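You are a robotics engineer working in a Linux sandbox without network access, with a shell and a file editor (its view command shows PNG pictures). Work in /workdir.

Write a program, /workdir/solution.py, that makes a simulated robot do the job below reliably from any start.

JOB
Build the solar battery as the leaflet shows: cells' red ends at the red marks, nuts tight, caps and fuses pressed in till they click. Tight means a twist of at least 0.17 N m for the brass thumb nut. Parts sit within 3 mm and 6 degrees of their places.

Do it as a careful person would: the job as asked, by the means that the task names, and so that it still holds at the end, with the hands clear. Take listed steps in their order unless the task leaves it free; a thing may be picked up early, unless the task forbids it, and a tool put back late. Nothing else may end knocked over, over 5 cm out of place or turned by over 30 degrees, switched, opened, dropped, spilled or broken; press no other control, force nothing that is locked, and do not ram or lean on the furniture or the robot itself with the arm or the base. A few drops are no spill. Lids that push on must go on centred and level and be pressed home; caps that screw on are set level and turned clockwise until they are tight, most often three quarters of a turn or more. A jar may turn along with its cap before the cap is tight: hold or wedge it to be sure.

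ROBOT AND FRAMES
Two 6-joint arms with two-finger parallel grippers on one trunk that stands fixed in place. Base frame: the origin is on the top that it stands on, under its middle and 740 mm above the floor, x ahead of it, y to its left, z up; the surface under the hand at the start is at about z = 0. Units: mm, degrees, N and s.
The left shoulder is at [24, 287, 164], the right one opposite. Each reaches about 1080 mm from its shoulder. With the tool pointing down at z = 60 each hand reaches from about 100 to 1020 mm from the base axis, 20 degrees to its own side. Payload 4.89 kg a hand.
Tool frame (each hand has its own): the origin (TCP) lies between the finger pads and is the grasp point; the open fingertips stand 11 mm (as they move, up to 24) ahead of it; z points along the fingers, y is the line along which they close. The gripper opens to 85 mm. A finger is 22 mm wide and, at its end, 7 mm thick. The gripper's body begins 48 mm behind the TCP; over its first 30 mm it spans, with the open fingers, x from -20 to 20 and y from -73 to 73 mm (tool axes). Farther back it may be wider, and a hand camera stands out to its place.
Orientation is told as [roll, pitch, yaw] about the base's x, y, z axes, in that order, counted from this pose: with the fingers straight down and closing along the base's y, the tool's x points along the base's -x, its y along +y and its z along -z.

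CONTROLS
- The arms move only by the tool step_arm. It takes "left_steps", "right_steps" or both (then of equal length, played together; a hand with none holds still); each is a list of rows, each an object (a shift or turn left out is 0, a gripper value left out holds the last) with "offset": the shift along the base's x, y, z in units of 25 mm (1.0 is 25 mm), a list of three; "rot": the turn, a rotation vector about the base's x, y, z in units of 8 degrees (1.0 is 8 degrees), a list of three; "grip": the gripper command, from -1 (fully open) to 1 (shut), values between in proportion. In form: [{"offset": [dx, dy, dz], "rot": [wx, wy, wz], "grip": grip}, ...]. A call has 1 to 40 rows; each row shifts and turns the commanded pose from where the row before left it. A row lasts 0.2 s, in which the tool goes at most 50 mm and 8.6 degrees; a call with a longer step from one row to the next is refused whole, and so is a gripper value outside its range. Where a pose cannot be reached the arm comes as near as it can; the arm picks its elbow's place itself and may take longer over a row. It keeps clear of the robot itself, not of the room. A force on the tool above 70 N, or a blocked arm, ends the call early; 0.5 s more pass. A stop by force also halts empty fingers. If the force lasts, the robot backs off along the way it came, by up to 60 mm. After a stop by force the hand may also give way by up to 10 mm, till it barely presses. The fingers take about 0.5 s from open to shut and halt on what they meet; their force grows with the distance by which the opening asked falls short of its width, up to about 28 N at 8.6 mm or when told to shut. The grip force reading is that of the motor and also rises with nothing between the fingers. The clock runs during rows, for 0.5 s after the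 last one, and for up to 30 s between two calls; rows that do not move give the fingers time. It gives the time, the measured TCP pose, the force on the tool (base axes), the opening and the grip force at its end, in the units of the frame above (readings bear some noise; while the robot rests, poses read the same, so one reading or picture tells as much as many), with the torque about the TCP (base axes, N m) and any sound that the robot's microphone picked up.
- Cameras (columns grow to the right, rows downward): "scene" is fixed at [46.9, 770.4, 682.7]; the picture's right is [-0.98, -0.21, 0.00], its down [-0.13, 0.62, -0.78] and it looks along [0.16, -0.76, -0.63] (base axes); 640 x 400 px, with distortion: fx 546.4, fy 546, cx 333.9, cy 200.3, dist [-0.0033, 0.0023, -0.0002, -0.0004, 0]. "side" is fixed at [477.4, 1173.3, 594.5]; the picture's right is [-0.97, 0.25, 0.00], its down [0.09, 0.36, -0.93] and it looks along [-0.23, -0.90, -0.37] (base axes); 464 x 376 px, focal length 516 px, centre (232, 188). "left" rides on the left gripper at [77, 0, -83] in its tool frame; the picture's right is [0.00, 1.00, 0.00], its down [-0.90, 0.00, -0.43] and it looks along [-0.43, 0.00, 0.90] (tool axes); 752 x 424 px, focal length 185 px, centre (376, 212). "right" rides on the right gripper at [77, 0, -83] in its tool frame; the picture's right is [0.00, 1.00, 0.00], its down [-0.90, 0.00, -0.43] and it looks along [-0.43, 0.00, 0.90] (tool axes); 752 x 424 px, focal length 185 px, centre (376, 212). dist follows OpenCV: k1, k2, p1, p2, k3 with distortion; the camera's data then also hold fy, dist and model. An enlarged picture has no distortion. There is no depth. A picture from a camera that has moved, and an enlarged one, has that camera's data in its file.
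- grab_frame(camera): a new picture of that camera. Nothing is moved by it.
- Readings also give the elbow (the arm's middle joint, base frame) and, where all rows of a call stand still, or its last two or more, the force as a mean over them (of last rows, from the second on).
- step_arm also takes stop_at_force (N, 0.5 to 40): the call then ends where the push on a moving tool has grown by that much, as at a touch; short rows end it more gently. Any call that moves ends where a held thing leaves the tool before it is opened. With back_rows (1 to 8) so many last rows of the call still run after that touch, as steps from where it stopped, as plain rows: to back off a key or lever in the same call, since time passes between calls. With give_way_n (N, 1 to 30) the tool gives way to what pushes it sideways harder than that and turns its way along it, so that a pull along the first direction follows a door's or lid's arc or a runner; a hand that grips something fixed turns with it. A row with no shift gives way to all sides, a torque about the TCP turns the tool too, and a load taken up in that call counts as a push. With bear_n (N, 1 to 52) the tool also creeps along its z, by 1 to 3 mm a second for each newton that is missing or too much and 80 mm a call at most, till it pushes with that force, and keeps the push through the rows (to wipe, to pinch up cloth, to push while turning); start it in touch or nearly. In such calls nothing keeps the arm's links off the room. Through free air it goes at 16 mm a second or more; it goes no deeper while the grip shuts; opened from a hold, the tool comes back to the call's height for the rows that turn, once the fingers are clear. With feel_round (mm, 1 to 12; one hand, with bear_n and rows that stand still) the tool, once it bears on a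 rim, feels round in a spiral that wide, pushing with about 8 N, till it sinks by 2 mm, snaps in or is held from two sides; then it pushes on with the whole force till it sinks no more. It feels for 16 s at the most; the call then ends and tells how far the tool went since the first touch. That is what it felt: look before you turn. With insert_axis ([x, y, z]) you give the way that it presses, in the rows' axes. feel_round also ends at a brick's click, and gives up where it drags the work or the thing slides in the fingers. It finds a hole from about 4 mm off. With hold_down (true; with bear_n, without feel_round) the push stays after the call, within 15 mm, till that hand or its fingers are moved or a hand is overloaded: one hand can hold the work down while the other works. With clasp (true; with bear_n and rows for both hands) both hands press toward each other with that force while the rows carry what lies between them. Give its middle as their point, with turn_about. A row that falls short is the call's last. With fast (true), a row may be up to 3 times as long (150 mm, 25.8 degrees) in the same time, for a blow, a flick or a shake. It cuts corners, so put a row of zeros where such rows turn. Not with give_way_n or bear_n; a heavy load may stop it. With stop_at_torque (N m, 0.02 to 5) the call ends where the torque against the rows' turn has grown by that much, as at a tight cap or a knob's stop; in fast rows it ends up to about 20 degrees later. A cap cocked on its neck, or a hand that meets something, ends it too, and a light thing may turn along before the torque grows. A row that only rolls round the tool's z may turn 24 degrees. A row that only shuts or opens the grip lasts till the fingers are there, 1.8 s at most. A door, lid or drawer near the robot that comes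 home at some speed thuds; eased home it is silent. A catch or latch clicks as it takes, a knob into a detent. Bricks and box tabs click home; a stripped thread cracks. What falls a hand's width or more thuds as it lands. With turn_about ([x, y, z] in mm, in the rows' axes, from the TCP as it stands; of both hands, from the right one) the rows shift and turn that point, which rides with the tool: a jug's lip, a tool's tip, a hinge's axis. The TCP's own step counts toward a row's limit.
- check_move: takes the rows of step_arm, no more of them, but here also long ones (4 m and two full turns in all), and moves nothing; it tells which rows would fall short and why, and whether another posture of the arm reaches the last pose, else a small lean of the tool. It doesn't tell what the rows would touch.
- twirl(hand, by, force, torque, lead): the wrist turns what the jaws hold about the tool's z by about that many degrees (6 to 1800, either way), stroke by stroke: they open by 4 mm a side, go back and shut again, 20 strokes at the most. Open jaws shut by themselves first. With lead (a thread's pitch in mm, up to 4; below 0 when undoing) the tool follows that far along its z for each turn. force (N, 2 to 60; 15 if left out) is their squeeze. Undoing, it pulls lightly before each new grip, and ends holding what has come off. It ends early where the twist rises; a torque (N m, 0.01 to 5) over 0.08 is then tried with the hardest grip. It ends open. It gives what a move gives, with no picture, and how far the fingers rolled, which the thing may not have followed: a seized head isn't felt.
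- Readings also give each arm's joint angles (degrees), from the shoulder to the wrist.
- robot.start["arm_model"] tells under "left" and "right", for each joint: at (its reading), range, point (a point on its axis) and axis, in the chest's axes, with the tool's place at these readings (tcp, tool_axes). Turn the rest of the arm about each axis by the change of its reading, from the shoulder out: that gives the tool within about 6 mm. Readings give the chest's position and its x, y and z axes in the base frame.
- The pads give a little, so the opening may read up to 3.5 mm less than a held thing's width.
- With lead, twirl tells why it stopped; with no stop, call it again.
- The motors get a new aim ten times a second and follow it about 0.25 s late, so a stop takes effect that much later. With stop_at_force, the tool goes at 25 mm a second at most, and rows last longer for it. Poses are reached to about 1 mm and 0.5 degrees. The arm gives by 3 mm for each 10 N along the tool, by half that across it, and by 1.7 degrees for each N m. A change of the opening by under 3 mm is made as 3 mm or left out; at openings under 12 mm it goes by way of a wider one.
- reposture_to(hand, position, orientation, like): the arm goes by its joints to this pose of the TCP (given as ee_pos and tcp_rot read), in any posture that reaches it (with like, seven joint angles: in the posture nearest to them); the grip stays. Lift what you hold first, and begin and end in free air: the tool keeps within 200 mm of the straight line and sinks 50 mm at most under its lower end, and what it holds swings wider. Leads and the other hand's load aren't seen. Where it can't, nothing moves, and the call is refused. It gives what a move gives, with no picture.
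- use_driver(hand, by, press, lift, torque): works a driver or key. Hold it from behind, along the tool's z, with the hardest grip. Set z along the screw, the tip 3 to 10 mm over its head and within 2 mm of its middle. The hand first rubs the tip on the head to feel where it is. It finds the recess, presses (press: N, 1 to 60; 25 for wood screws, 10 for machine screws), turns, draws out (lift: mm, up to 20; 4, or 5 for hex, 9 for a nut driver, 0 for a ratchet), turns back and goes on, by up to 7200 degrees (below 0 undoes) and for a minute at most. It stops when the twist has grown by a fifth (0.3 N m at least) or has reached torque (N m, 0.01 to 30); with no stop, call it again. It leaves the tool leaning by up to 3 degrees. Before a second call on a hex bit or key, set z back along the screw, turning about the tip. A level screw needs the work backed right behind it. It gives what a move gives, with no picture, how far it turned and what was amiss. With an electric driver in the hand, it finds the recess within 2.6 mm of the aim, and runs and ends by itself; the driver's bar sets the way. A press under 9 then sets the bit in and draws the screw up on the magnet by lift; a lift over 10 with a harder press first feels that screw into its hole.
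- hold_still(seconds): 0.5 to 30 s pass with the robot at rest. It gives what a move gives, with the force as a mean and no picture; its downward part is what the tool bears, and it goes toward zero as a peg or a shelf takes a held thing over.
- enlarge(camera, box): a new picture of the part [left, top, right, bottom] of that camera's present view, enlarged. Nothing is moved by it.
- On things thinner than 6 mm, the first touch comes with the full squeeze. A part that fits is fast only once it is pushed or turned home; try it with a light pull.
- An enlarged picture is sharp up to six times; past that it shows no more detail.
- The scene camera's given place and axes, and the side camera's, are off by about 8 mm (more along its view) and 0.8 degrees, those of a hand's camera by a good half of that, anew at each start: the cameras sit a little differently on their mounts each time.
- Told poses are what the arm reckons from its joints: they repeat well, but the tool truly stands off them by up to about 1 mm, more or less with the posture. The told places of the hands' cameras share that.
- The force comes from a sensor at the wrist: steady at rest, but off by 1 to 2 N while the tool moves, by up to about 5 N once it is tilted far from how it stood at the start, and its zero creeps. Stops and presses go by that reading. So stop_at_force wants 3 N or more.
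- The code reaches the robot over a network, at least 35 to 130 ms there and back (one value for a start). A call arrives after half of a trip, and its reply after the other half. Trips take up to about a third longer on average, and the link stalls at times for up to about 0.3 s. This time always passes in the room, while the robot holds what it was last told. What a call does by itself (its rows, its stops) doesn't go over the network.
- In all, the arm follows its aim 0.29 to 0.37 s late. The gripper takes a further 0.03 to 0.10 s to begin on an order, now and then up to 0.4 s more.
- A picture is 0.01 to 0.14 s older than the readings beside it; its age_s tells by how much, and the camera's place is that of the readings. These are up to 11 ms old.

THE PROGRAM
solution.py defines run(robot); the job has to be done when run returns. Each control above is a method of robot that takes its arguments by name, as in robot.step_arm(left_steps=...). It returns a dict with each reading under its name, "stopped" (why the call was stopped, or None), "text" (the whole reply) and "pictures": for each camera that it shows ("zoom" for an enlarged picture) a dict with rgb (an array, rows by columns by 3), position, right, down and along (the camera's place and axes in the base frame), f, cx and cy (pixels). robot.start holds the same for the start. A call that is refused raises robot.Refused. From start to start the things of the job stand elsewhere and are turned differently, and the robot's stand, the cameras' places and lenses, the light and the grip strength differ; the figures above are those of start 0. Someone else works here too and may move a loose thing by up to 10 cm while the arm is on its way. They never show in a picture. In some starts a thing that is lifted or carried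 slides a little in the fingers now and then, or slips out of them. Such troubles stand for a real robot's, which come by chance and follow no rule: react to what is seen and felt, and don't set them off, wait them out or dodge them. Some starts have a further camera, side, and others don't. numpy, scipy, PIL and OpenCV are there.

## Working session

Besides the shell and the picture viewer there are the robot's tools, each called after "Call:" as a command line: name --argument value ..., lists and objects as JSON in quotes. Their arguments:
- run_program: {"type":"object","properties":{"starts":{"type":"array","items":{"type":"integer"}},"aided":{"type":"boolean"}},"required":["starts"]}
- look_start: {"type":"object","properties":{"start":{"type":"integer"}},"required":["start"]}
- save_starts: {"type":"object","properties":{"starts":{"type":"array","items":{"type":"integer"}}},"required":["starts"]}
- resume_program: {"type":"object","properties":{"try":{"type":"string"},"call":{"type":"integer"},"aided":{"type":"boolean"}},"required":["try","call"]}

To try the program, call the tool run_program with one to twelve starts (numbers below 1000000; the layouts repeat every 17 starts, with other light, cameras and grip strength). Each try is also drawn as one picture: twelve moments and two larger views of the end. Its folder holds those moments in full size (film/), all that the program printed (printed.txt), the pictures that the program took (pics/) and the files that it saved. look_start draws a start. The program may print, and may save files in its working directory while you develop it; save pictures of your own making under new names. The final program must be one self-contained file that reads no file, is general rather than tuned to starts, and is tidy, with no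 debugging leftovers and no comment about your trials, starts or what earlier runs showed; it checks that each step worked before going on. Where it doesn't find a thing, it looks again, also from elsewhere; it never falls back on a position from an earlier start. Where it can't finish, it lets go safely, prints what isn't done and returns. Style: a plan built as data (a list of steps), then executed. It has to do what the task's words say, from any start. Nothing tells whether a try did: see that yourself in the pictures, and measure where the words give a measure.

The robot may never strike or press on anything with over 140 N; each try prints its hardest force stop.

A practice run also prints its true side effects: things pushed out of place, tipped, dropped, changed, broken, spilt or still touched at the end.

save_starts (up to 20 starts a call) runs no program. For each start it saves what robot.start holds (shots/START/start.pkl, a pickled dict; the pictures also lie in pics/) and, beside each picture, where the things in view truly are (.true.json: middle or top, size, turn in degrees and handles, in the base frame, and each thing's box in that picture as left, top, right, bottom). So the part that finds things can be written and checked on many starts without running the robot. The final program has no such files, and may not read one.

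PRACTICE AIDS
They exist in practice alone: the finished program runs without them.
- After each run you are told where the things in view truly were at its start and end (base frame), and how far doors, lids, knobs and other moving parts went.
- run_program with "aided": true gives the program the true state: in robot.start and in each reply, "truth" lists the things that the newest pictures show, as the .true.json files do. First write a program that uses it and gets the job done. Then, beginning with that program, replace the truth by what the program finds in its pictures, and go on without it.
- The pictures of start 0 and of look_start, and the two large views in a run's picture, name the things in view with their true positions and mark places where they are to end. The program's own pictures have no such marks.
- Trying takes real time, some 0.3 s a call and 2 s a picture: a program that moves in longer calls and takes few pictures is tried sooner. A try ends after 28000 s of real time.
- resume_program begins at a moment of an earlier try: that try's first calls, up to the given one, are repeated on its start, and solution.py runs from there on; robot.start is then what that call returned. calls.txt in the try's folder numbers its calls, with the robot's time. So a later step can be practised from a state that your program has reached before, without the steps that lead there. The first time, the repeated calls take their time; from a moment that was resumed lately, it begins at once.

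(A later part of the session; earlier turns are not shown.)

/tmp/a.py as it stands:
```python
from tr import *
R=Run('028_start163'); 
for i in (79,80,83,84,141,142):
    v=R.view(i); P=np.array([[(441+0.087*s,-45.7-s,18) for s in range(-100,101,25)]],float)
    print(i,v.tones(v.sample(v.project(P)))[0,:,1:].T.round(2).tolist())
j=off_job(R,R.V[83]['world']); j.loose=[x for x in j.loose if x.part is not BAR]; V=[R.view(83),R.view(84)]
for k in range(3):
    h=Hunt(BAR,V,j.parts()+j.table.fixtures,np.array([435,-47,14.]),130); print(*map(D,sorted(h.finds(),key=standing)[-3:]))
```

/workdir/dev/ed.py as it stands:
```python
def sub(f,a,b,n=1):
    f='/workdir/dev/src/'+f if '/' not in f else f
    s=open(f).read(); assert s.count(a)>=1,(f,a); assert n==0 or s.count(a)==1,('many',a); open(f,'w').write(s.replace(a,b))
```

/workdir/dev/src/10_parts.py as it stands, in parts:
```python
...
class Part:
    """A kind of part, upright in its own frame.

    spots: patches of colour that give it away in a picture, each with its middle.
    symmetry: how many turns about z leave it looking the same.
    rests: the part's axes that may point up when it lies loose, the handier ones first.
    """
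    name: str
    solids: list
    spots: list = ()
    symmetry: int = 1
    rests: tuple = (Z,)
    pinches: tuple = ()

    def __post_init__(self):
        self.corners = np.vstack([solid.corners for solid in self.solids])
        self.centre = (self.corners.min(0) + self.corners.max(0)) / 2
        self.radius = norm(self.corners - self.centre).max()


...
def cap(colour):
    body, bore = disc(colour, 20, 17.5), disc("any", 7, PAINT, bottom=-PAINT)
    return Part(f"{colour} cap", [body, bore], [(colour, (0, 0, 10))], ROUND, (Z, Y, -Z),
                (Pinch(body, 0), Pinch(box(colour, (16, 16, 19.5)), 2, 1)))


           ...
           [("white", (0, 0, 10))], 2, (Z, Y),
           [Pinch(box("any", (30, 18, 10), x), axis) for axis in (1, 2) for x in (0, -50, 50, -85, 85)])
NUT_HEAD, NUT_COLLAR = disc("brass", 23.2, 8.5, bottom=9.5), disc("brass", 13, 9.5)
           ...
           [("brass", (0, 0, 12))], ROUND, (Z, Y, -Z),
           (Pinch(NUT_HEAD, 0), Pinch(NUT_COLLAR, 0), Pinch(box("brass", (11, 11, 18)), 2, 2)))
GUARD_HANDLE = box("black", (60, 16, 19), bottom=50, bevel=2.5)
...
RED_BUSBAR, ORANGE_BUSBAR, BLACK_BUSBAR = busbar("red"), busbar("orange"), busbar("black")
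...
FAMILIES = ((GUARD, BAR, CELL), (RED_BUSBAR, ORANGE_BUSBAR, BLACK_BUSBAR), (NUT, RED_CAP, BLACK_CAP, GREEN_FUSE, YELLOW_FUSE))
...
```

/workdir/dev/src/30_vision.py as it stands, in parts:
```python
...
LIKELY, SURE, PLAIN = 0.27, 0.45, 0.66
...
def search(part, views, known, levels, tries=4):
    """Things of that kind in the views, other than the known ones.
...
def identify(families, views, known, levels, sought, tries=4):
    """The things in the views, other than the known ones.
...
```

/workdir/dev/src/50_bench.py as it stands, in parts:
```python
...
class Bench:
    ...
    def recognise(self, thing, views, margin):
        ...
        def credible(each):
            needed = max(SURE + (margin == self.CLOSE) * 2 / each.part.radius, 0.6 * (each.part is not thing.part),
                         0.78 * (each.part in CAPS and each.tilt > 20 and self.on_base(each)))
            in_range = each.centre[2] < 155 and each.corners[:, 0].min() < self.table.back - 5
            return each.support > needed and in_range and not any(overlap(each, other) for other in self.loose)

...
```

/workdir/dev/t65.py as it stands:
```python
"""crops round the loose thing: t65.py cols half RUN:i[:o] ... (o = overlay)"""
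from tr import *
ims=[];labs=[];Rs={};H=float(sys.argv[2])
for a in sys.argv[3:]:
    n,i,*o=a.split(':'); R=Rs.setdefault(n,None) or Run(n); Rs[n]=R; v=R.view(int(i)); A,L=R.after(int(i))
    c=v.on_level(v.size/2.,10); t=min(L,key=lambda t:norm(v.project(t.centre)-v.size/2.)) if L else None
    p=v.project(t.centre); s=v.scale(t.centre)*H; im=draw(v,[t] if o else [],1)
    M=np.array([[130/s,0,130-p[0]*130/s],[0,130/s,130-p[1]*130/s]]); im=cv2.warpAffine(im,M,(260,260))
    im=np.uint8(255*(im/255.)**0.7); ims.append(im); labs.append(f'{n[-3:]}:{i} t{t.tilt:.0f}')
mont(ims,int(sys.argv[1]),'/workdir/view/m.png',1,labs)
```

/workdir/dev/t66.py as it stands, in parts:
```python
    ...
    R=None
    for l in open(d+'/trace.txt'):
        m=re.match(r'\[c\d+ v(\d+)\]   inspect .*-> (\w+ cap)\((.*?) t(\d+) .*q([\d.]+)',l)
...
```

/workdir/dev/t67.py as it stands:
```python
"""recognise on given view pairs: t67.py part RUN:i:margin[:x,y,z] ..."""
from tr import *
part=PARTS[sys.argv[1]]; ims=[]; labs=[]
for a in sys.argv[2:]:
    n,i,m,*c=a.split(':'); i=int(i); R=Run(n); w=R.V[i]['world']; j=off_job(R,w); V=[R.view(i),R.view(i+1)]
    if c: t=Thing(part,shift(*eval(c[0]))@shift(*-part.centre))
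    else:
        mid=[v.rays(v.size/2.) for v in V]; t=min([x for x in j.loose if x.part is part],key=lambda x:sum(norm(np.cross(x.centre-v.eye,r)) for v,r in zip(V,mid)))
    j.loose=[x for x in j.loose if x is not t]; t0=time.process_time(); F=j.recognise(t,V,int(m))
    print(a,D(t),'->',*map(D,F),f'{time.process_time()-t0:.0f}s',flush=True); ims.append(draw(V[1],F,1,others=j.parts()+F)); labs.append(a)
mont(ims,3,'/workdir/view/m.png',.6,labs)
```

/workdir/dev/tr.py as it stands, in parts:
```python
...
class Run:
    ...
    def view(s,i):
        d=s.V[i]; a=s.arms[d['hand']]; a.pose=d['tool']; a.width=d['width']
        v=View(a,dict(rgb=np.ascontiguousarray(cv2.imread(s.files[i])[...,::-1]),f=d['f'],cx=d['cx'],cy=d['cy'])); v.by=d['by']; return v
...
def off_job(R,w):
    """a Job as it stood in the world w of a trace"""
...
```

```bash
cd /workdir/dev; PYTHONPATH=.:$PYTHONPATH python3 /tmp/a.py; grep -H "inspect.*-> \(green fuse\|guard\|cell\).*q0.5" ../runs/02[378]*/trace.txt | sed 's/.*runs\///; s/\/trace.txt//; s/inspect.*->//'
```

```text
79 [[0.10000000149011612, 0.15000000596046448, 0.15000000596046448, 0.14000000059604645, 0.1599999964237213, 0.1599999964237213, 0.1599999964237213, 0.17000000178813934, 0.15000000596046448], [0.1899999976158142, 0.3799999952316284, 0.3400000035762787, 0.38999998569488525, 0.33000001311302185, 0.3199999928474426, 0.3400000035762787, 0.3700000047683716, 0.4699999988079071]]
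80 [[0.15000000596046448, 0.15000000596046448, 0.12999999523162842, 0.12999999523162842, 0.14000000059604645, 0.15000000596046448, 0.14000000059604645, 0.14000000059604645, 0.10000000149011612], [0.44999998807907104, 0.47999998927116394, 0.5400000214576721, 0.5400000214576721, 0.5699999928474426, 0.5400000214576721, 0.5400000214576721, 0.5199999809265137, -0.5099999904632568]]
83 [[0.15000000596046448, 0.15000000596046448, 0.14000000059604645, 0.14000000059604645, 0.15000000596046448, 0.15000000596046448, 0.15000000596046448, 0.1599999964237213, 0.07000000029802322], [0.5, 0.46000000834465027, 0.4300000071525574, 0.4300000071525574, 0.4000000059604645, 0.41999998688697815, 0.38999998569488525, 0.3700000047683716, -0.2199999988079071]]
84 [[0.11999999731779099, 0.12999999523162842, 0.12999999523162842, 0.12999999523162842, 0.15000000596046448, 0.14000000059604645, 0.15000000596046448, 0.15000000596046448, 0.14000000059604645], [-1.0299999713897705, 0.6399999856948853, 0.6600000262260437, 0.6299999952316284, 0.5899999737739563, 0.5799999833106995, 0.5199999809265137, 0.4300000071525574, 0.3799999952316284]]
141 [[0.05999999865889549, 0.12999999523162842, 0.11999999731779099, 0.12999999523162842, 0.12999999523162842, 0.12999999523162842, 0.14000000059604645, 0.14000000059604645, 0.14000000059604645], [-0.9399999976158142, 0.5899999737739563, 0.6100000143051147, 0.6000000238418579, 0.6100000143051147, 0.5899999737739563, 0.5600000023841858, 0.5199999809265137, 0.5400000214576721]]
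142 [[0.14000000059604645, 0.14000000059604645, 0.14000000059604645, 0.14000000059604645, 0.14000000059604645, 0.15000000596046448, 0.15000000596046448, 0.14000000059604645, 0.1599999964237213], [0.5600000023841858, 0.5400000214576721, 0.5400000214576721, 0.550000011920929, 0.5400000214576721, 0.5299999713897705, 0.5, 0.47999998927116394, -1.1699999570846558]]
clamp bar(437.9,-45.9,11.1 t97 y95 q0.70 w129) clamp bar(440.2,-45.8,10.2 t98 y-85 q0.73 w127) clamp bar(441.0,-45.7,11.0 t103 y-85 q0.69 w156)
clamp bar(437.9,-45.9,10.7 t97 y95 q0.69 w128) clamp bar(440.3,-45.7,10.3 t99 y-85 q0.71 w122) clamp bar(440.2,-45.7,10.6 t98 y-85 q0.72 w123)
clamp bar(437.9,-45.9,10.8 t97 y95 q0.69 w128) clamp bar(440.2,-45.8,10.8 t98 y-85 q0.71 w127) clamp bar(440.2,-45.7,10.5 t98 y-85 q0.72 w127)
028_start162:[c1322 v274]    green fuse(449.3,-259.7,22.0 t0 y89 q0.56) cpu7.9
028_start163:[c1802 v396]    green fuse(448.0,-259.6,24.1 t0 y90 q0.59) cpu7.8
028_start163:[c1850 v412]    green fuse(448.5,-259.2,23.3 t0 y90 q0.59) cpu7.2
028_start164:[c300 v71]    cell(330.0,-112.2,80.7 t0 y-90 q0.59) cpu19.1
028_start165:[c2172 v400]    green fuse(448.0,-260.1,22.9 t0 y90 q0.58) cpu8.9
028_start167:[c1595 v334]    guard(254.5,39.5,37.2 t0 y87 q0.53) cpu5.6
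```

```bash
cd /workdir/dev; python3 t65.py 6 32 028_start162:{272,272:o,273,273:o} 028_start163:{394,394:o,395,395:o} 028_start165:{398,398:o,399,399:o}; grep -H "inspect.*-> \(green\|yellow\) fuse.* t0 " ../runs/02[378]*/trace.txt | sed 's/.*-> //; s/(.* q/ /; s/).*//' | sort | awk '{a[$1]=a[$1]" "$3} END{for(k in a) print k,a[k]}'; grep -h "! inspect" ../runs/02[37]*/trace.txt | sed 's/.*inspect//' | sort | uniq -c
```

```text
yellow  0.73 0.77 0.78 0.79 0.84 0.85 0.86
green  0.56 0.58 0.59 0.59 0.64 0.66 0.68 0.75 0.78 0.80 0.82
      3  the black cap is not where it was
      2  the cell is not where it was
      1  the green fuse is not where it was
     16  the thumb nut is not where it was
```

View /workdir/view/m.png

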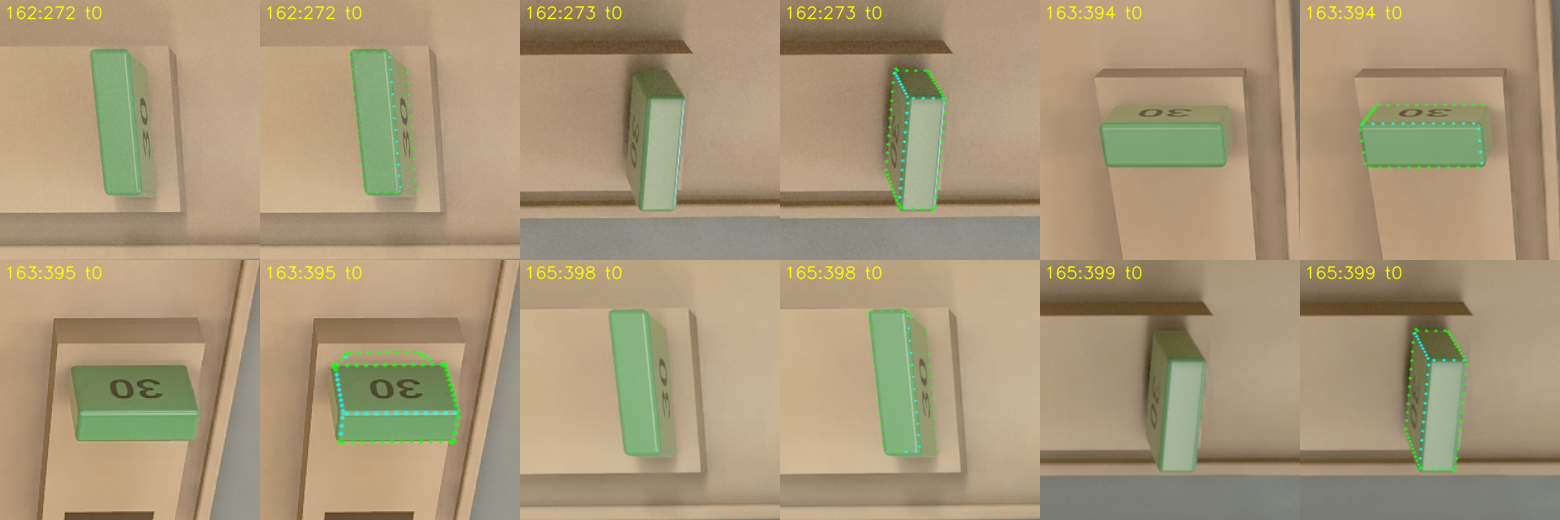

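```bash
cd /workdir/dev; cat > /tmp/e.py <<'E'
from ed import sub
sub('10_parts.py','''    rests: the part's axes that may point up when it lies loose, the handier ones first.
''','''    rests: the part's axes that may point up when it lies loose, the handier ones first.
    proof: the share of its edges that a close look must bear out; the plainer its shape, the more.
''')
sub('10_parts.py','''    pinches: tuple = ()

''','''    pinches: tuple = ()
    proof: float = 0.48

''')
sub('10_parts.py','''(16, 16, 19.5)), 2, 1)))''','''(16, 16, 19.5)), 2, 1)), 0.59)''')
sub('10_parts.py','''for x in (0, -50, 50, -85, 85)])''','''for x in (0, -50, 50, -85, 85)], 0.58)''')
sub('10_parts.py','''(11, 11, 18)), 2, 2)))''','''(11, 11, 18)), 2, 2)), 0.59)''')
sub('50_bench.py','''max(SURE + (margin == self.CLOSE) * 2 / each.part.radius, 0.6''','''max(each.part.proof if margin == self.CLOSE else SURE, 0.6''')
E
PYTHONPATH=. python3 /tmp/e.py; (time python3 t62.py '027_start1[45][0-9]' 3 clamp 2 > /tmp/o1.txt 2>&1) 2>/tmp/tt1 & python3 t67.py "black busbar" 028_start168:142:18:240,-38,5 028_start168:144:130:250,-40,5;  python3 t67.py "red busbar" 025_start13:196:18 025_start8:115:18; python3 t67.py "orange busbar" 025_start6:277:18 028_start169:101:18 025_start16:190:18; python3 t67.py "black cap" 028_start169:{247,265,268,273}:18 028_start165:{335,356,365,368,373}:18 028_start166:{292,303,307}:18; wait; cat /tmp/o1.txt
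```

```text
028_start168:142:18:240,-38,5 black busbar(240.0,-38.0,5.0 t0 y0 q0.00 w0) -> 19s
028_start168:144:130:250,-40,5 black busbar(250.0,-40.0,5.0 t0 y0 q0.00 w0) -> 16s
025_start13:196:18 red busbar(319.6,356.8,10.7 t180 y42 q0.46 w0) -> red busbar(319.4,356.4,12.0 t180 y42 q0.83 w168) 6s
025_start8:115:18 red busbar(243.4,28.4,6.4 t180 y170 q0.58 w0) -> red busbar(242.9,28.7,5.3 t180 y170 q0.69 w177) 2s
025_start6:277:18 orange busbar(246.8,38.2,7.0 t173 y48 q0.64 w0) -> orange busbar(246.5,38.5,4.9 t180 y48 q0.87 w177) 2s
028_start169:101:18 orange busbar(487.8,86.3,6.7 t0 y-64 q0.77 w0) -> orange busbar(485.7,87.7,6.8 t174 y116 q0.86 w158) 2s
025_start16:190:18 orange busbar(359.9,-22.9,101.9 t0 y91 q0.89 w0) -> orange busbar(319.0,-27.7,82.9 t180 y102 q0.68 w109) orange busbar(300.3,-21.5,41.0 t0 y101 q0.55 w13) 9s
028_start169:247:18 black cap(250.8,91.8,10.6 t84 y-65 q0.74 w0) -> black cap(250.5,91.7,10.7 t83 y-66 q0.72 w44) 0s
028_start169:265:18 black cap(160.4,-80.1,11.0 t88 y56 q0.45 w0) -> black cap(159.3,-79.7,10.8 t90 y-121 q0.74 w47) 1s
028_start169:268:18 black cap(159.4,-20.1,12.1 t0 y120 q0.79 w0) -> black cap(159.9,-19.4,11.8 t180 y13 q0.78 w51) 1s
028_start169:273:18 black cap(159.9,-19.5,9.1 t0 y13 q0.88 w0) -> black cap(161.6,-20.2,11.2 t180 y22 q0.82 w67) 0s
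028_start165:335:18 black cap(413.1,-19.3,100.1 t82 y93 q0.54 w0) -> 8s
028_start165:356:18 black cap(536.8,-224.4,11.0 t180 y0 q0.77 w0) -> black cap(536.7,-224.4,11.0 t180 y-5 q0.77 w67) 1s
028_start165:365:18 black cap(328.4,-262.5,16.3 t94 y-21 q0.67 w0) -> black cap(328.7,-262.2,16.7 t85 y-154 q0.66 w67) 8s
028_start165:368:18 black cap(280.4,-60.2,9.9 t90 y-60 q0.64 w0) -> black cap(278.9,-61.1,10.0 t88 y-59 q0.82 w43) 1s
028_start165:373:18 black cap(279.3,-59.7,9.8 t92 y-59 q0.80 w0) -> black cap(279.1,-60.1,10.3 t86 y-59 q0.82 w56) 1s
028_start166:292:18 black cap(300.8,-102.3,92.4 t90 y81 q0.55 w0) -> 9s
028_start166:303:18 black cap(342.6,-60.3,86.6 t113 y-96 q0.63 w0) -> 9s
028_start166:307:18 black cap(388.3,-63.3,104.2 t68 y-5 q0.62 w0) -> 9s
('clamp bar', 0) 22/22 steps 1.1
('clamp bar', 1) 22/22 steps 2.3
```

```bash
cd /workdir/dev; sed -i 's/    j.loose=\[x for x in j.loose if x is not t\]; t0/    j.loose=[x for x in j.loose if x is not t and not (c and x.part is part and norm(x.centre-t.centre)<100)]; t0/' t67.py; python3 t67.py "black busbar" 028_start168:142:18:240,-38,5 028_start168:144:130:250,-40,5; cat > /tmp/a.py <<'E'
from tr import *
R=Run('028_start168'); j=off_job(R,R.V[146]['world']); V=[R.view(i) for i in range(146,158)]; print([R.V[i]['by'] for i in range(145,159)])
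for s in (BLACK_BUSBAR,): print(*map(D,identify([FAMILIES[1]],V,j.assembly,j.on_table,s)))
for p in FAMILIES[1]: print(*map(D,search(p,V,j.assembly,j.on_table)))
E
PYTHONPATH=.:$PYTHONPATH python3 /tmp/a.py
```

```text
028_start168:142:18:240,-38,5 black busbar(240.0,-38.0,5.0 t0 y0 q0.00 w0) -> black busbar(240.6,-37.3,4.5 t180 y127 q0.87 w177) 1s
028_start168:144:130:250,-40,5 black busbar(250.0,-40.0,5.0 t0 y0 q0.00 w0) -> black busbar(406.0,-84.6,85.5 t179 y100 q0.62 w67) 18s
['look', 'sweep', 'sweep', 'sweep', 'sweep', 'sweep', 'sweep', 'sweep', 'sweep', 'sweep', 'sweep', 'sweep', 'sweep', 'look']
black busbar(240.5,-38.0,6.9 t180 y-54 q0.78 w256) black busbar(462.1,-22.7,86.4 t170 y100 q0.72 w61)
red busbar(240.4,-38.0,6.8 t180 y-54 q0.74 w256)
orange busbar(240.4,-38.0,6.8 t180 y126 q0.75 w256)
black busbar(462.1,-22.7,86.4 t170 y100 q0.72 w61) black busbar(240.5,-38.0,6.9 t180 y-54 q0.78 w256)
```

```bash
cd /workdir/dev && wc -l src/*.py && cat src/10_parts.py && cat trace.py && cat mk.sh
```

```text
    76 src/00_head.py
   215 src/10_parts.py
   190 src/20_arm.py
   625 src/30_vision.py
   432 src/40_room.py
   103 src/45_fallen.py
   224 src/50_bench.py
   341 src/60_job.py
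  2206 total
# ---------------------------------------------------------------- the parts

@dataclass
class Solid:
    """A box, or an upright cylinder, of one colour. bevel: the radius to which its edges are rounded."""
    colour: str
    centre: np.ndarray
    half: np.ndarray
    round: bool = False
    bevel: float = 0.0

    @property
    def corners(self):
        if self.round:
            spin = np.radians(np.arange(0, 360, 30))
            outline = np.c_[np.cos(spin), np.sin(spin)]
        else:
            outline = np.array([(1, 1), (1, -1), (-1, -1), (-1, 1)])
        return self.centre + self.half * np.array([(x, y, z) for x, y in outline for z in (-1, 1)])


def box(colour, size, x=0, y=0, bottom=0, bevel=0):
    return Solid(colour, np.array([x, y, bottom + size[2] / 2]), np.array(size) / 2, False, bevel)


def disc(colour, diameter, height, x=0, y=0, bottom=0):
    return Solid(colour, np.array([x, y, bottom + height / 2]), np.array([diameter, diameter, height]) / 2, True)


@dataclass
class Pinch:
    """Two opposite faces by which a part can be held: those of this box across this axis. risk: a cost for a poor hold."""
    faces: Solid
    axis: int
    risk: float = 0.0


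@dataclass(eq=False)
class Part:
    """A kind of part, upright in its own frame.

    spots: patches of colour that give it away in a picture, each with its middle.
    symmetry: how many turns about z leave it looking the same.
    rests: the part's axes that may point up when it lies loose, the handier ones first.
    proof: the share of its edges that a close look must bear out; the plainer its shape, the more.
    """
    name: str
    solids: list
    spots: list = ()
    symmetry: int = 1
    rests: tuple = (Z,)
    pinches: tuple = ()
    proof: float = 0.48

    def __post_init__(self):
        self.corners = np.vstack([solid.corners for solid in self.solids])
        self.centre = (self.corners.min(0) + self.corners.max(0)) / 2
        self.radius = norm(self.corners - self.centre).max()


@dataclass(eq=False)
class Thing:
    """A part in its place. support: the share of its edges that the last pictures bore out; weight: how many they were."""
    part: Part
    pose: np.ndarray
    support: float = 0.0
    weight: float = 0.0

    @property
    def tilt(self):
        return angle_between(self.pose[:3, 2], Z)

    @property
    def rest(self):
        """The number of the part's rest that comes nearest to how it lies."""
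        return np.argmax((self.pose[2, :3] @ turns_of(self.part)[:, :3, :3] @ np.transpose(self.part.rests)).max(0))

    @property
    def on_edge(self):
        """Whether it stands on a side so narrow that a light push tips it over."""
        return abs(self.tilt - 90) < 15 and np.ptp(self.corners[:, 2]) > 1.6 * np.ptp(self.part.corners[:, 2])

    @property
    def centre(self):
        return apply(self.pose, self.part.centre)

    @property
    def corners(self):
        return apply(self.pose, self.part.corners)


@functools.lru_cache(None)
def turns_of(part):
    """The turns that leave the part looking the same."""
    return np.array([turn(Z, spin) for spin in np.arange(0, 360, 360 / part.symmetry)])


PAINT = 0.1
ROUND = 24


def end_block(colour, sign):
    x = 109 * sign
    return [box(colour, (42, 116, 12), x, 0, 72), box("grey", (46, 124, 36), 111 * sign, 0, 36),
            disc("brass", 18, 4, 104 * sign, 33 * sign, 84), disc("brass", 5.8, 13.3, 104 * sign, 33 * sign, 88),
            disc("any", 5, 11, 104 * sign, 0, 84), box("black", (23, 3.7, PAINT), x, -36 * sign, 84)]


def terminal(colour, sign):
    return [box(colour, (31, 32.5, 0.8), 0, 32.2 * sign, 75.2), disc("steel", 18, 3, 0, 33 * sign, 76),
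            disc("any", 5.8, 11.3, 0, 33 * sign, 79)]


def busbar(colour):
    sleeve, strip = box(colour, (24, 19, 9), bottom=1, bevel=2), box("copper", (70, 18, 2.5))
    holes = [disc("any", 7.2, PAINT, x, 0, z) for x in (-26, 26) for z in (2.5, -PAINT)]
    return Part(f"{colour} busbar", [sleeve, strip] + holes,
                [(colour, (0, 0, 6)), ("copper", (23, 0, 1))], 2, (Z, Y, -Z),
                (Pinch(sleeve, 1), Pinch(box(colour, (24, 19, 10)), 2), Pinch(strip, 0)))


def cap(colour):
    body, bore = disc(colour, 20, 17.5), disc("any", 7, PAINT, bottom=-PAINT)
    return Part(f"{colour} cap", [body, bore], [(colour, (0, 0, 10))], ROUND, (Z, Y, -Z),
                (Pinch(body, 0), Pinch(box(colour, (16, 16, 19.5)), 2, 1)), 0.59)


def fuse(colour):
    body = box(colour, (28, 9, 22), bevel=1.7)
    blade = [box("steel", (22, 3, 7.5), bottom=-7.5), box("steel", (19, 1, 3.5), bottom=-11)]
    return Part(f"{colour} fuse", [body] + blade, [(colour, (0, 0, 11))], 2, (Y, X, Z, -Z),
                (Pinch(body, 1), Pinch(body, 0), Pinch(box(colour, (19, 4, 33), bottom=-11), 2, 6)))


BASE = Part("base", end_block("red", -1) + end_block("black", 1) + [box("grey", (268, 124, 36))]
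            + [box("any", (35.2, 101.2, PAINT), x, 0, 36) for x in (-52, 0, 52)]
            + [box("red", (34, 11.4, PAINT), x, y, 36) for x, y in ((-52, -56.3), (0, 56.3), (52, -56.3))],
            [("red", (-109, 0, 84))])
CELL_CASE = box("blue", (34, 100, 75.2), bevel=2)
CELL_LABELS = box("grey", (34 + 2 * PAINT, 70, 36), bottom=29)
CELL = Part("cell", [CELL_CASE, CELL_LABELS] + terminal("red", -1) + terminal("black", 1),
            [("red", (0, -32, 76)), ("blue", (0, 0, 38))], 1, (Z, Y, -Y, X, -X),
            (Pinch(box("blue", (34, 60, 40), bottom=36), 0), Pinch(box("blue", (34, 30, 76)), 2)))
BAR = Part("clamp bar", [box("any", (226, 18, 10 - PAINT)), box("white", (226, 18, PAINT), bottom=10 - PAINT)]
           + [box("white", (226, PAINT, 10), 0, 9)] + [disc("any", 6.6, PAINT, x, 0, 10) for x in (-104, 104)],
           [("white", (0, 0, 10))], 2, (Z, Y),
           [Pinch(box("any", (30, 18, 10), x), axis) for axis in (1, 2) for x in (0, -50, 50, -85, 85)], 0.58)
NUT_HEAD, NUT_COLLAR = disc("brass", 23.2, 8.5, bottom=9.5), disc("brass", 13, 9.5)
NUT = Part("thumb nut", [NUT_HEAD, NUT_COLLAR] + [disc("any", 7, PAINT, bottom=z) for z in (18, -PAINT)],
           [("brass", (0, 0, 12))], ROUND, (Z, Y, -Z),
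           (Pinch(NUT_HEAD, 0), Pinch(NUT_COLLAR, 0), Pinch(box("brass", (11, 11, 18)), 2, 2)), 0.59)
GUARD_HANDLE = box("black", (60, 16, 19), bottom=50, bevel=2.5)
GUARD = Part("guard", [GUARD_HANDLE, box("clear", (268, 124, 50))], [("black", (0, 0, 60))], 2, (Z,),
             (Pinch(GUARD_HANDLE, 1),))
RED_BUSBAR, ORANGE_BUSBAR, BLACK_BUSBAR = busbar("red"), busbar("orange"), busbar("black")
CAPS = RED_CAP, BLACK_CAP = cap("red"), cap("black")
GREEN_FUSE, YELLOW_FUSE = fuse("green"), fuse("yellow")
FAMILIES = ((GUARD, BAR, CELL), (RED_BUSBAR, ORANGE_BUSBAR, BLACK_BUSBAR), (NUT, RED_CAP, BLACK_CAP, GREEN_FUSE, YELLOW_FUSE))


def fingertip(opening):
    """How far ahead of the TCP the fingertips stand."""
    return np.sqrt(57.5 ** 2 - (opening / 2 - 5.6) ** 2) - 33


@functools.lru_cache(None)
def gripper(opening):
    tip, gap = fingertip(opening), opening / 2
    solids = [box("any", (40, 126 + opening / 4, 36), 0, 0, -84), disc("any", 80, 70, 0, 0, -150),
              box("any", (26, 34, 46), -44, 0, -124), box("any", (50, 46, 54), 75, 0, -122)]
    for sign in (-1, 1):
        solids += [box("any", (22, 7, 37), 0, sign * (gap + 3.5), tip - 37),
                   box("any", (15, 6, 30.5), 0, sign * (gap + 10), tip - 37),
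                   box("any", (28, 14, 15), 0, sign * (gap + 14), tip - 37),
                   box("any", (40, 33, 24), 0, sign * (gap + 15.5), tip - 57),
                   box("any", (40, 30, 20), 0, sign * (39 + opening / 4), -54)]
    return Part("gripper", solids)


# ---------------------------------------------------------------- the plan

@dataclass(eq=False)
class Step:
    """A part and its seat in the base's frame.

    entry: how far above its seat the part first meets the base. let_go: the height under which it has surely gone in.
    finish: what is done to it then. aside: how far to the side the part is held, for the camera to see its seat.
    """
    label: str
    part: Part
    seat: np.ndarray
    entry: float
    let_go: float = 5.0
    finish: str = ""
    aside: float = 0.0


PLAN = [
    Step("first cell", CELL, shift(-52, 0, 9), 27),
    Step("middle cell", CELL, shift(0, 0, 9) @ turn(Z, 180), 27),
    Step("last cell", CELL, shift(52, 0, 9), 27),
    Step("clamp bar", BAR, shift(0, 0, 84), 11),
    Step("red busbar", RED_BUSBAR, shift(-78, -33, 88), 14),
    Step("first orange busbar", ORANGE_BUSBAR, shift(-26, 33, 88), 12),
    Step("second orange busbar", ORANGE_BUSBAR, shift(26, -33, 88), 12),
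    Step("black busbar", BLACK_BUSBAR, shift(78, 33, 88), 14),
    *[Step(f"nut {number + 1}", NUT, shift(x, y, 90.3), 9.7, 7.2, "tighten")
      for number, (x, y) in enumerate(itertools.product((-52, 0, 52), (-33, 33)))],
    Step("red cap", RED_CAP, shift(-104, -33, 91.2), 10.8, 5, "press"),
    Step("black cap", BLACK_CAP, shift(104, 33, 91.2), 10.8, 5, "press"),
    Step("green fuse", GREEN_FUSE, shift(-109, 36, 84), 12, 8, "press"),
    Step("yellow fuse", YELLOW_FUSE, shift(109, -36, 84), 12, 8, "press"),
    Step("guard", GUARD, shift(0, 0, 71.2), 13, 3, aside=150),
]



# ================================================================ dev tracer (not part of the final program)
import pickle, time, traceback, os
_T = {'views': [], 'events': [], 'calls': 0, 't0': time.time(), 'job': None}
_log = open('trace.txt', 'w')
def P(*a, out=False):
    line = ' '.join(np.array2string(np.round(x, 1), separator=',', suppress_small=True).replace(' ', '') if isinstance(x, np.ndarray) else f'{x:.2f}' if isinstance(x, (float, np.floating)) else str(x) for x in a)
    _log.write(f"[c{_T['calls']} v{len(_T['views'])}] {line}\n"); _log.flush()
    if out: print(f"[c{_T['calls']}] " + line)
def D(t): return f"{t.part.name}({t.centre[0]:.1f},{t.centre[1]:.1f},{t.centre[2]:.1f} t{t.tilt:.0f} y{np.degrees(np.arctan2(t.pose[1,0],t.pose[0,0])):.0f} q{t.support:.2f})"
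def _world():
    j = _T['job']
    return dict(base=j.base and j.base.pose, mounted=[(s.label, t.part.name, t.pose) for s, t in j.mounted.items()], loose=[(t.part.name, t.pose, t.support) for t in j.loose],
                mounts={a.name: a.mount for a in j.arms}, colours={a.name: a.table_colour for a in j.arms}, shunned={a.name: list(a.shunned) for a in j.arms},
                fixtures=[(t.part.name, [(s.colour, s.centre, s.half) for s in t.part.solids], t.pose) for t in j.table.fixtures] if j.table else [], sides=j.room.sides, span=j.span,
                calls=_T['calls'], nviews=len(_T['views']))
def _dump(): pickle.dump({k: _T[k] for k in ('views', 'events')}, open('trace.pkl', 'wb'))
def _wrap(cls, name, after=None, before=None):
    f = getattr(cls, name)
    def g(self, *a, **k):
        if before: before(self, *a, **k)
        t = time.process_time()
        try: r = f(self, *a, **k)
        except Trouble as e:
            P('  !', name, e); raise
        except Exception:
            if name == 'attempt': P('EXC', traceback.format_exc()[-1200:], out=True)
            raise
        finally:
            if cls is not Arm: _T['events'].append((name, _world()))
        if after: after(self, r, time.process_time() - t, *a, **k)
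        return r
    setattr(cls, name, g)
_view_init = View.__init__
def _vi(self, arm, picture):
    _view_init(self, arm, picture); _T['calls'] += 1
    _T['views'].append(dict(call=_T['calls'], hand=arm.name, tool=self.tool, width=arm.width, f=picture['f'], cx=picture['cx'], cy=picture['cy'], world=_world(), by=traceback.extract_stack()[-3].name,
                            told=inverse(arm.pose) @ camera_frame(picture)))
View.__init__ = _vi
def _called(arm, r, t, control, **k):
    _T['calls'] += 1; r = arm.reply; n = arm.name
    extra = [l.replace('the force on the tool changed by as much as was asked', 'FORCE')[:170] for l in r['text'].split('\n') if not l.startswith(('left_', 'right_', 'chest', 'clock', 'left joints', 'right joints'))]
    opts = {a: b for a, b in k.items() if not a.endswith('steps') and a not in ('insert_axis', 'hand')}
    P('    ', n[0], control[:5], len(k.get(n + '_steps', [])), opts or '', np.array(r[n + '_ee_pos']), np.array(r[n + '_tcp_rot']), 'F', np.array(r[n + '_ft_force']), 'w', r[n + '_gripper_width'], *extra)
_wrap(Arm, 'call', _called)
_wrap(Arm, 'reaches', lambda a, r, t, tools: (_T.update(calls=_T['calls'] + 1), r or P('  refused', a.name, tools[-1][:3, 3], a.robot.check_move(**{a.name + '_steps': a.rows(tools, 4000, 360)})['text'][:200], _T.update(calls=_T['calls'] + 1))))
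_wrap(Job, 'survey', lambda j, r, t: P('survey', f'cpu{t:.0f}', D(j.base), 'back', j.table.back, len(j.table.fixtures), '\n   ' + '\n   '.join(D(x) for x in j.loose)))
_wrap(Job, 'calibrate', lambda j, r, t, a: P('calibrate', a.name, a.calibrated, step_between([v for v in _T['views'] if v['hand'] == a.name][0]['told'], a.mount) * 1, D(j.base)))
_wrap(Job, 'attempt', lambda j, r, t, s: (P('attempt done', r, f'cpu{t:.0f}'), _dump()), lambda j, s: (P('==', s.label), _dump()))
_wrap(Job, 'inspect', lambda j, r, t, th, *a: P('  inspect', D(th), '->', D(r), f'cpu{t:.1f}'))
_wrap(Job, 'choose', lambda j, r, t, s, th: P('  choose None') if r is None else P('  choose', r.arm.name, 'cost', r.cost, 'staged' * r.staged, 'lean', float(leans(th.pose @ r.grip)), float(leans(r.target @ r.grip)), 'open', r.opening, 'to', r.target[:3, 3], f'cpu{t:.1f}'))
_wrap(Job, 'pick', lambda j, r, t, th, c: P('  picked', D(th), 'w', c.arm.width))
def _pre_line(j, s, th, c): _T['grip'], _T['base'] = c.grip, j.base.pose
_wrap(Job, 'line_up', lambda j, r, t, s, th, c: P('  line_up base', step_between(_T['base'], j.base.pose), j.base.support, 'inhand', step_between(inverse(_T['grip']), inverse(c.grip)), th.support, 'tool', r[:3, 3]), _pre_line)
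_wrap(Job, 'check', lambda j, r, t, s, th, a=None: P('  check', r, th.support, 'base', step_between(_T['base'], j.base.pose), j.base.support), lambda j, *a: _T.update(base=j.base.pose))
_wrap(Job, 'drag', lambda j, r, t, th: P('  drag', r, D(th), f'cpu{t:.1f}'))
_wrap(Job, 'seek', lambda j, r, t, s, th: P('  seek done', len(j.loose)), lambda j, s, th: P('  seek', D(th)))
_rng = None
_carry_to, _move = Job.carry_to, Arm.follow
def _ct(j, target):
    global _rng
    if 'DEV_DROP' in globals() and not _T.get('recovering'):
        _rng = _rng or np.random.default_rng(int(abs(j.base.pose[0, 3]) * 1e4))
        key = (len(j.mounted), 'n')
        if _T.get(key, 0) < 2 and _rng.random() < DEV_DROP: _T['drop'] = True; _T[key] = _T.get(key, 0) + 1
    try: return _carry_to(j, target)
    finally: _T['drop'] = False
def _mv(arm, tools, pace=45, **k):
    if _T.get('drop') and pace == 30 and _T['job'].held and _T['job'].held[1].arm is arm:
        _T['drop'] = False
        rows = arm.rows(tools, 30, 8.2); left = np.cumsum([25 * norm(np.array(r['offset'])) for r in rows][::-1])[::-1]
        at = left[0] * _rng.random() if _rng.random() < 0.7 else min(left[0], 170) * _rng.random()
        cut = int(np.clip((left > at).sum(), 1, len(rows) - 1)); rows = rows[:cut + 2]
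        rows[cut - 1]['grip'] = grip_command(arm.width + 12)
        P('  INJECT', at, left[0])
        for i in range(0, len(rows), 40): arm.step(rows[i:i + 40], stop_at_force=30)
        arm.aim, arm.landings = arm.pose, 1
        arm.grip(0)
        raise Trouble('what was held has slipped out')
    return _move(arm, tools, pace, **k)
Job.carry_to, Arm.follow = _ct, _mv
_recover, _install = Job.put_back, Job.install
def _rec(j):
    _T['recovering'] = True
    try: return _recover(j)
    finally: _T['recovering'] = False
def _ins(j, s):
    r = _install(j, s)
    if not r and 'DEV_DROP' in globals(): P('FAILED', s.label, out=True); j.put_back(); return s.part is not CELL
    return r
Job.put_back, Job.install = _rec, _ins
_run, _init = run, Job.__init__
def _ji(self, robot): _T['job'] = self; _init(self, robot)
Job.__init__ = _ji
def run(robot):
    if 'DEV_STEPS' in globals(): PLAN[:] = [PLAN[i] for i in DEV_STEPS]
    try: _run(robot)
    except BaseException:
        P(traceback.format_exc()[-1500:], out=True)
    finally:
        _dump(); import resource
        P('real', round(time.time() - _T['t0']), 'cpu', round(time.process_time()), 'MB', resource.getrusage(resource.RUSAGE_SELF).ru_maxrss // 1024, 'robot', max(a.reply['clock'] for a in _T['job'].arms), out=True)
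#!/bin/sh
# mk.sh [steps] [drop probability]: dev build with tracer
cd /workdir; cat dev/src/*.py dev/trace.py > solution.py; [ -n "$1" ] && echo "DEV_STEPS=$1" >> solution.py; [ -n "$2" ] && echo "DEV_DROP=$2" >> solution.py; python3 -m py_compile solution.py
```

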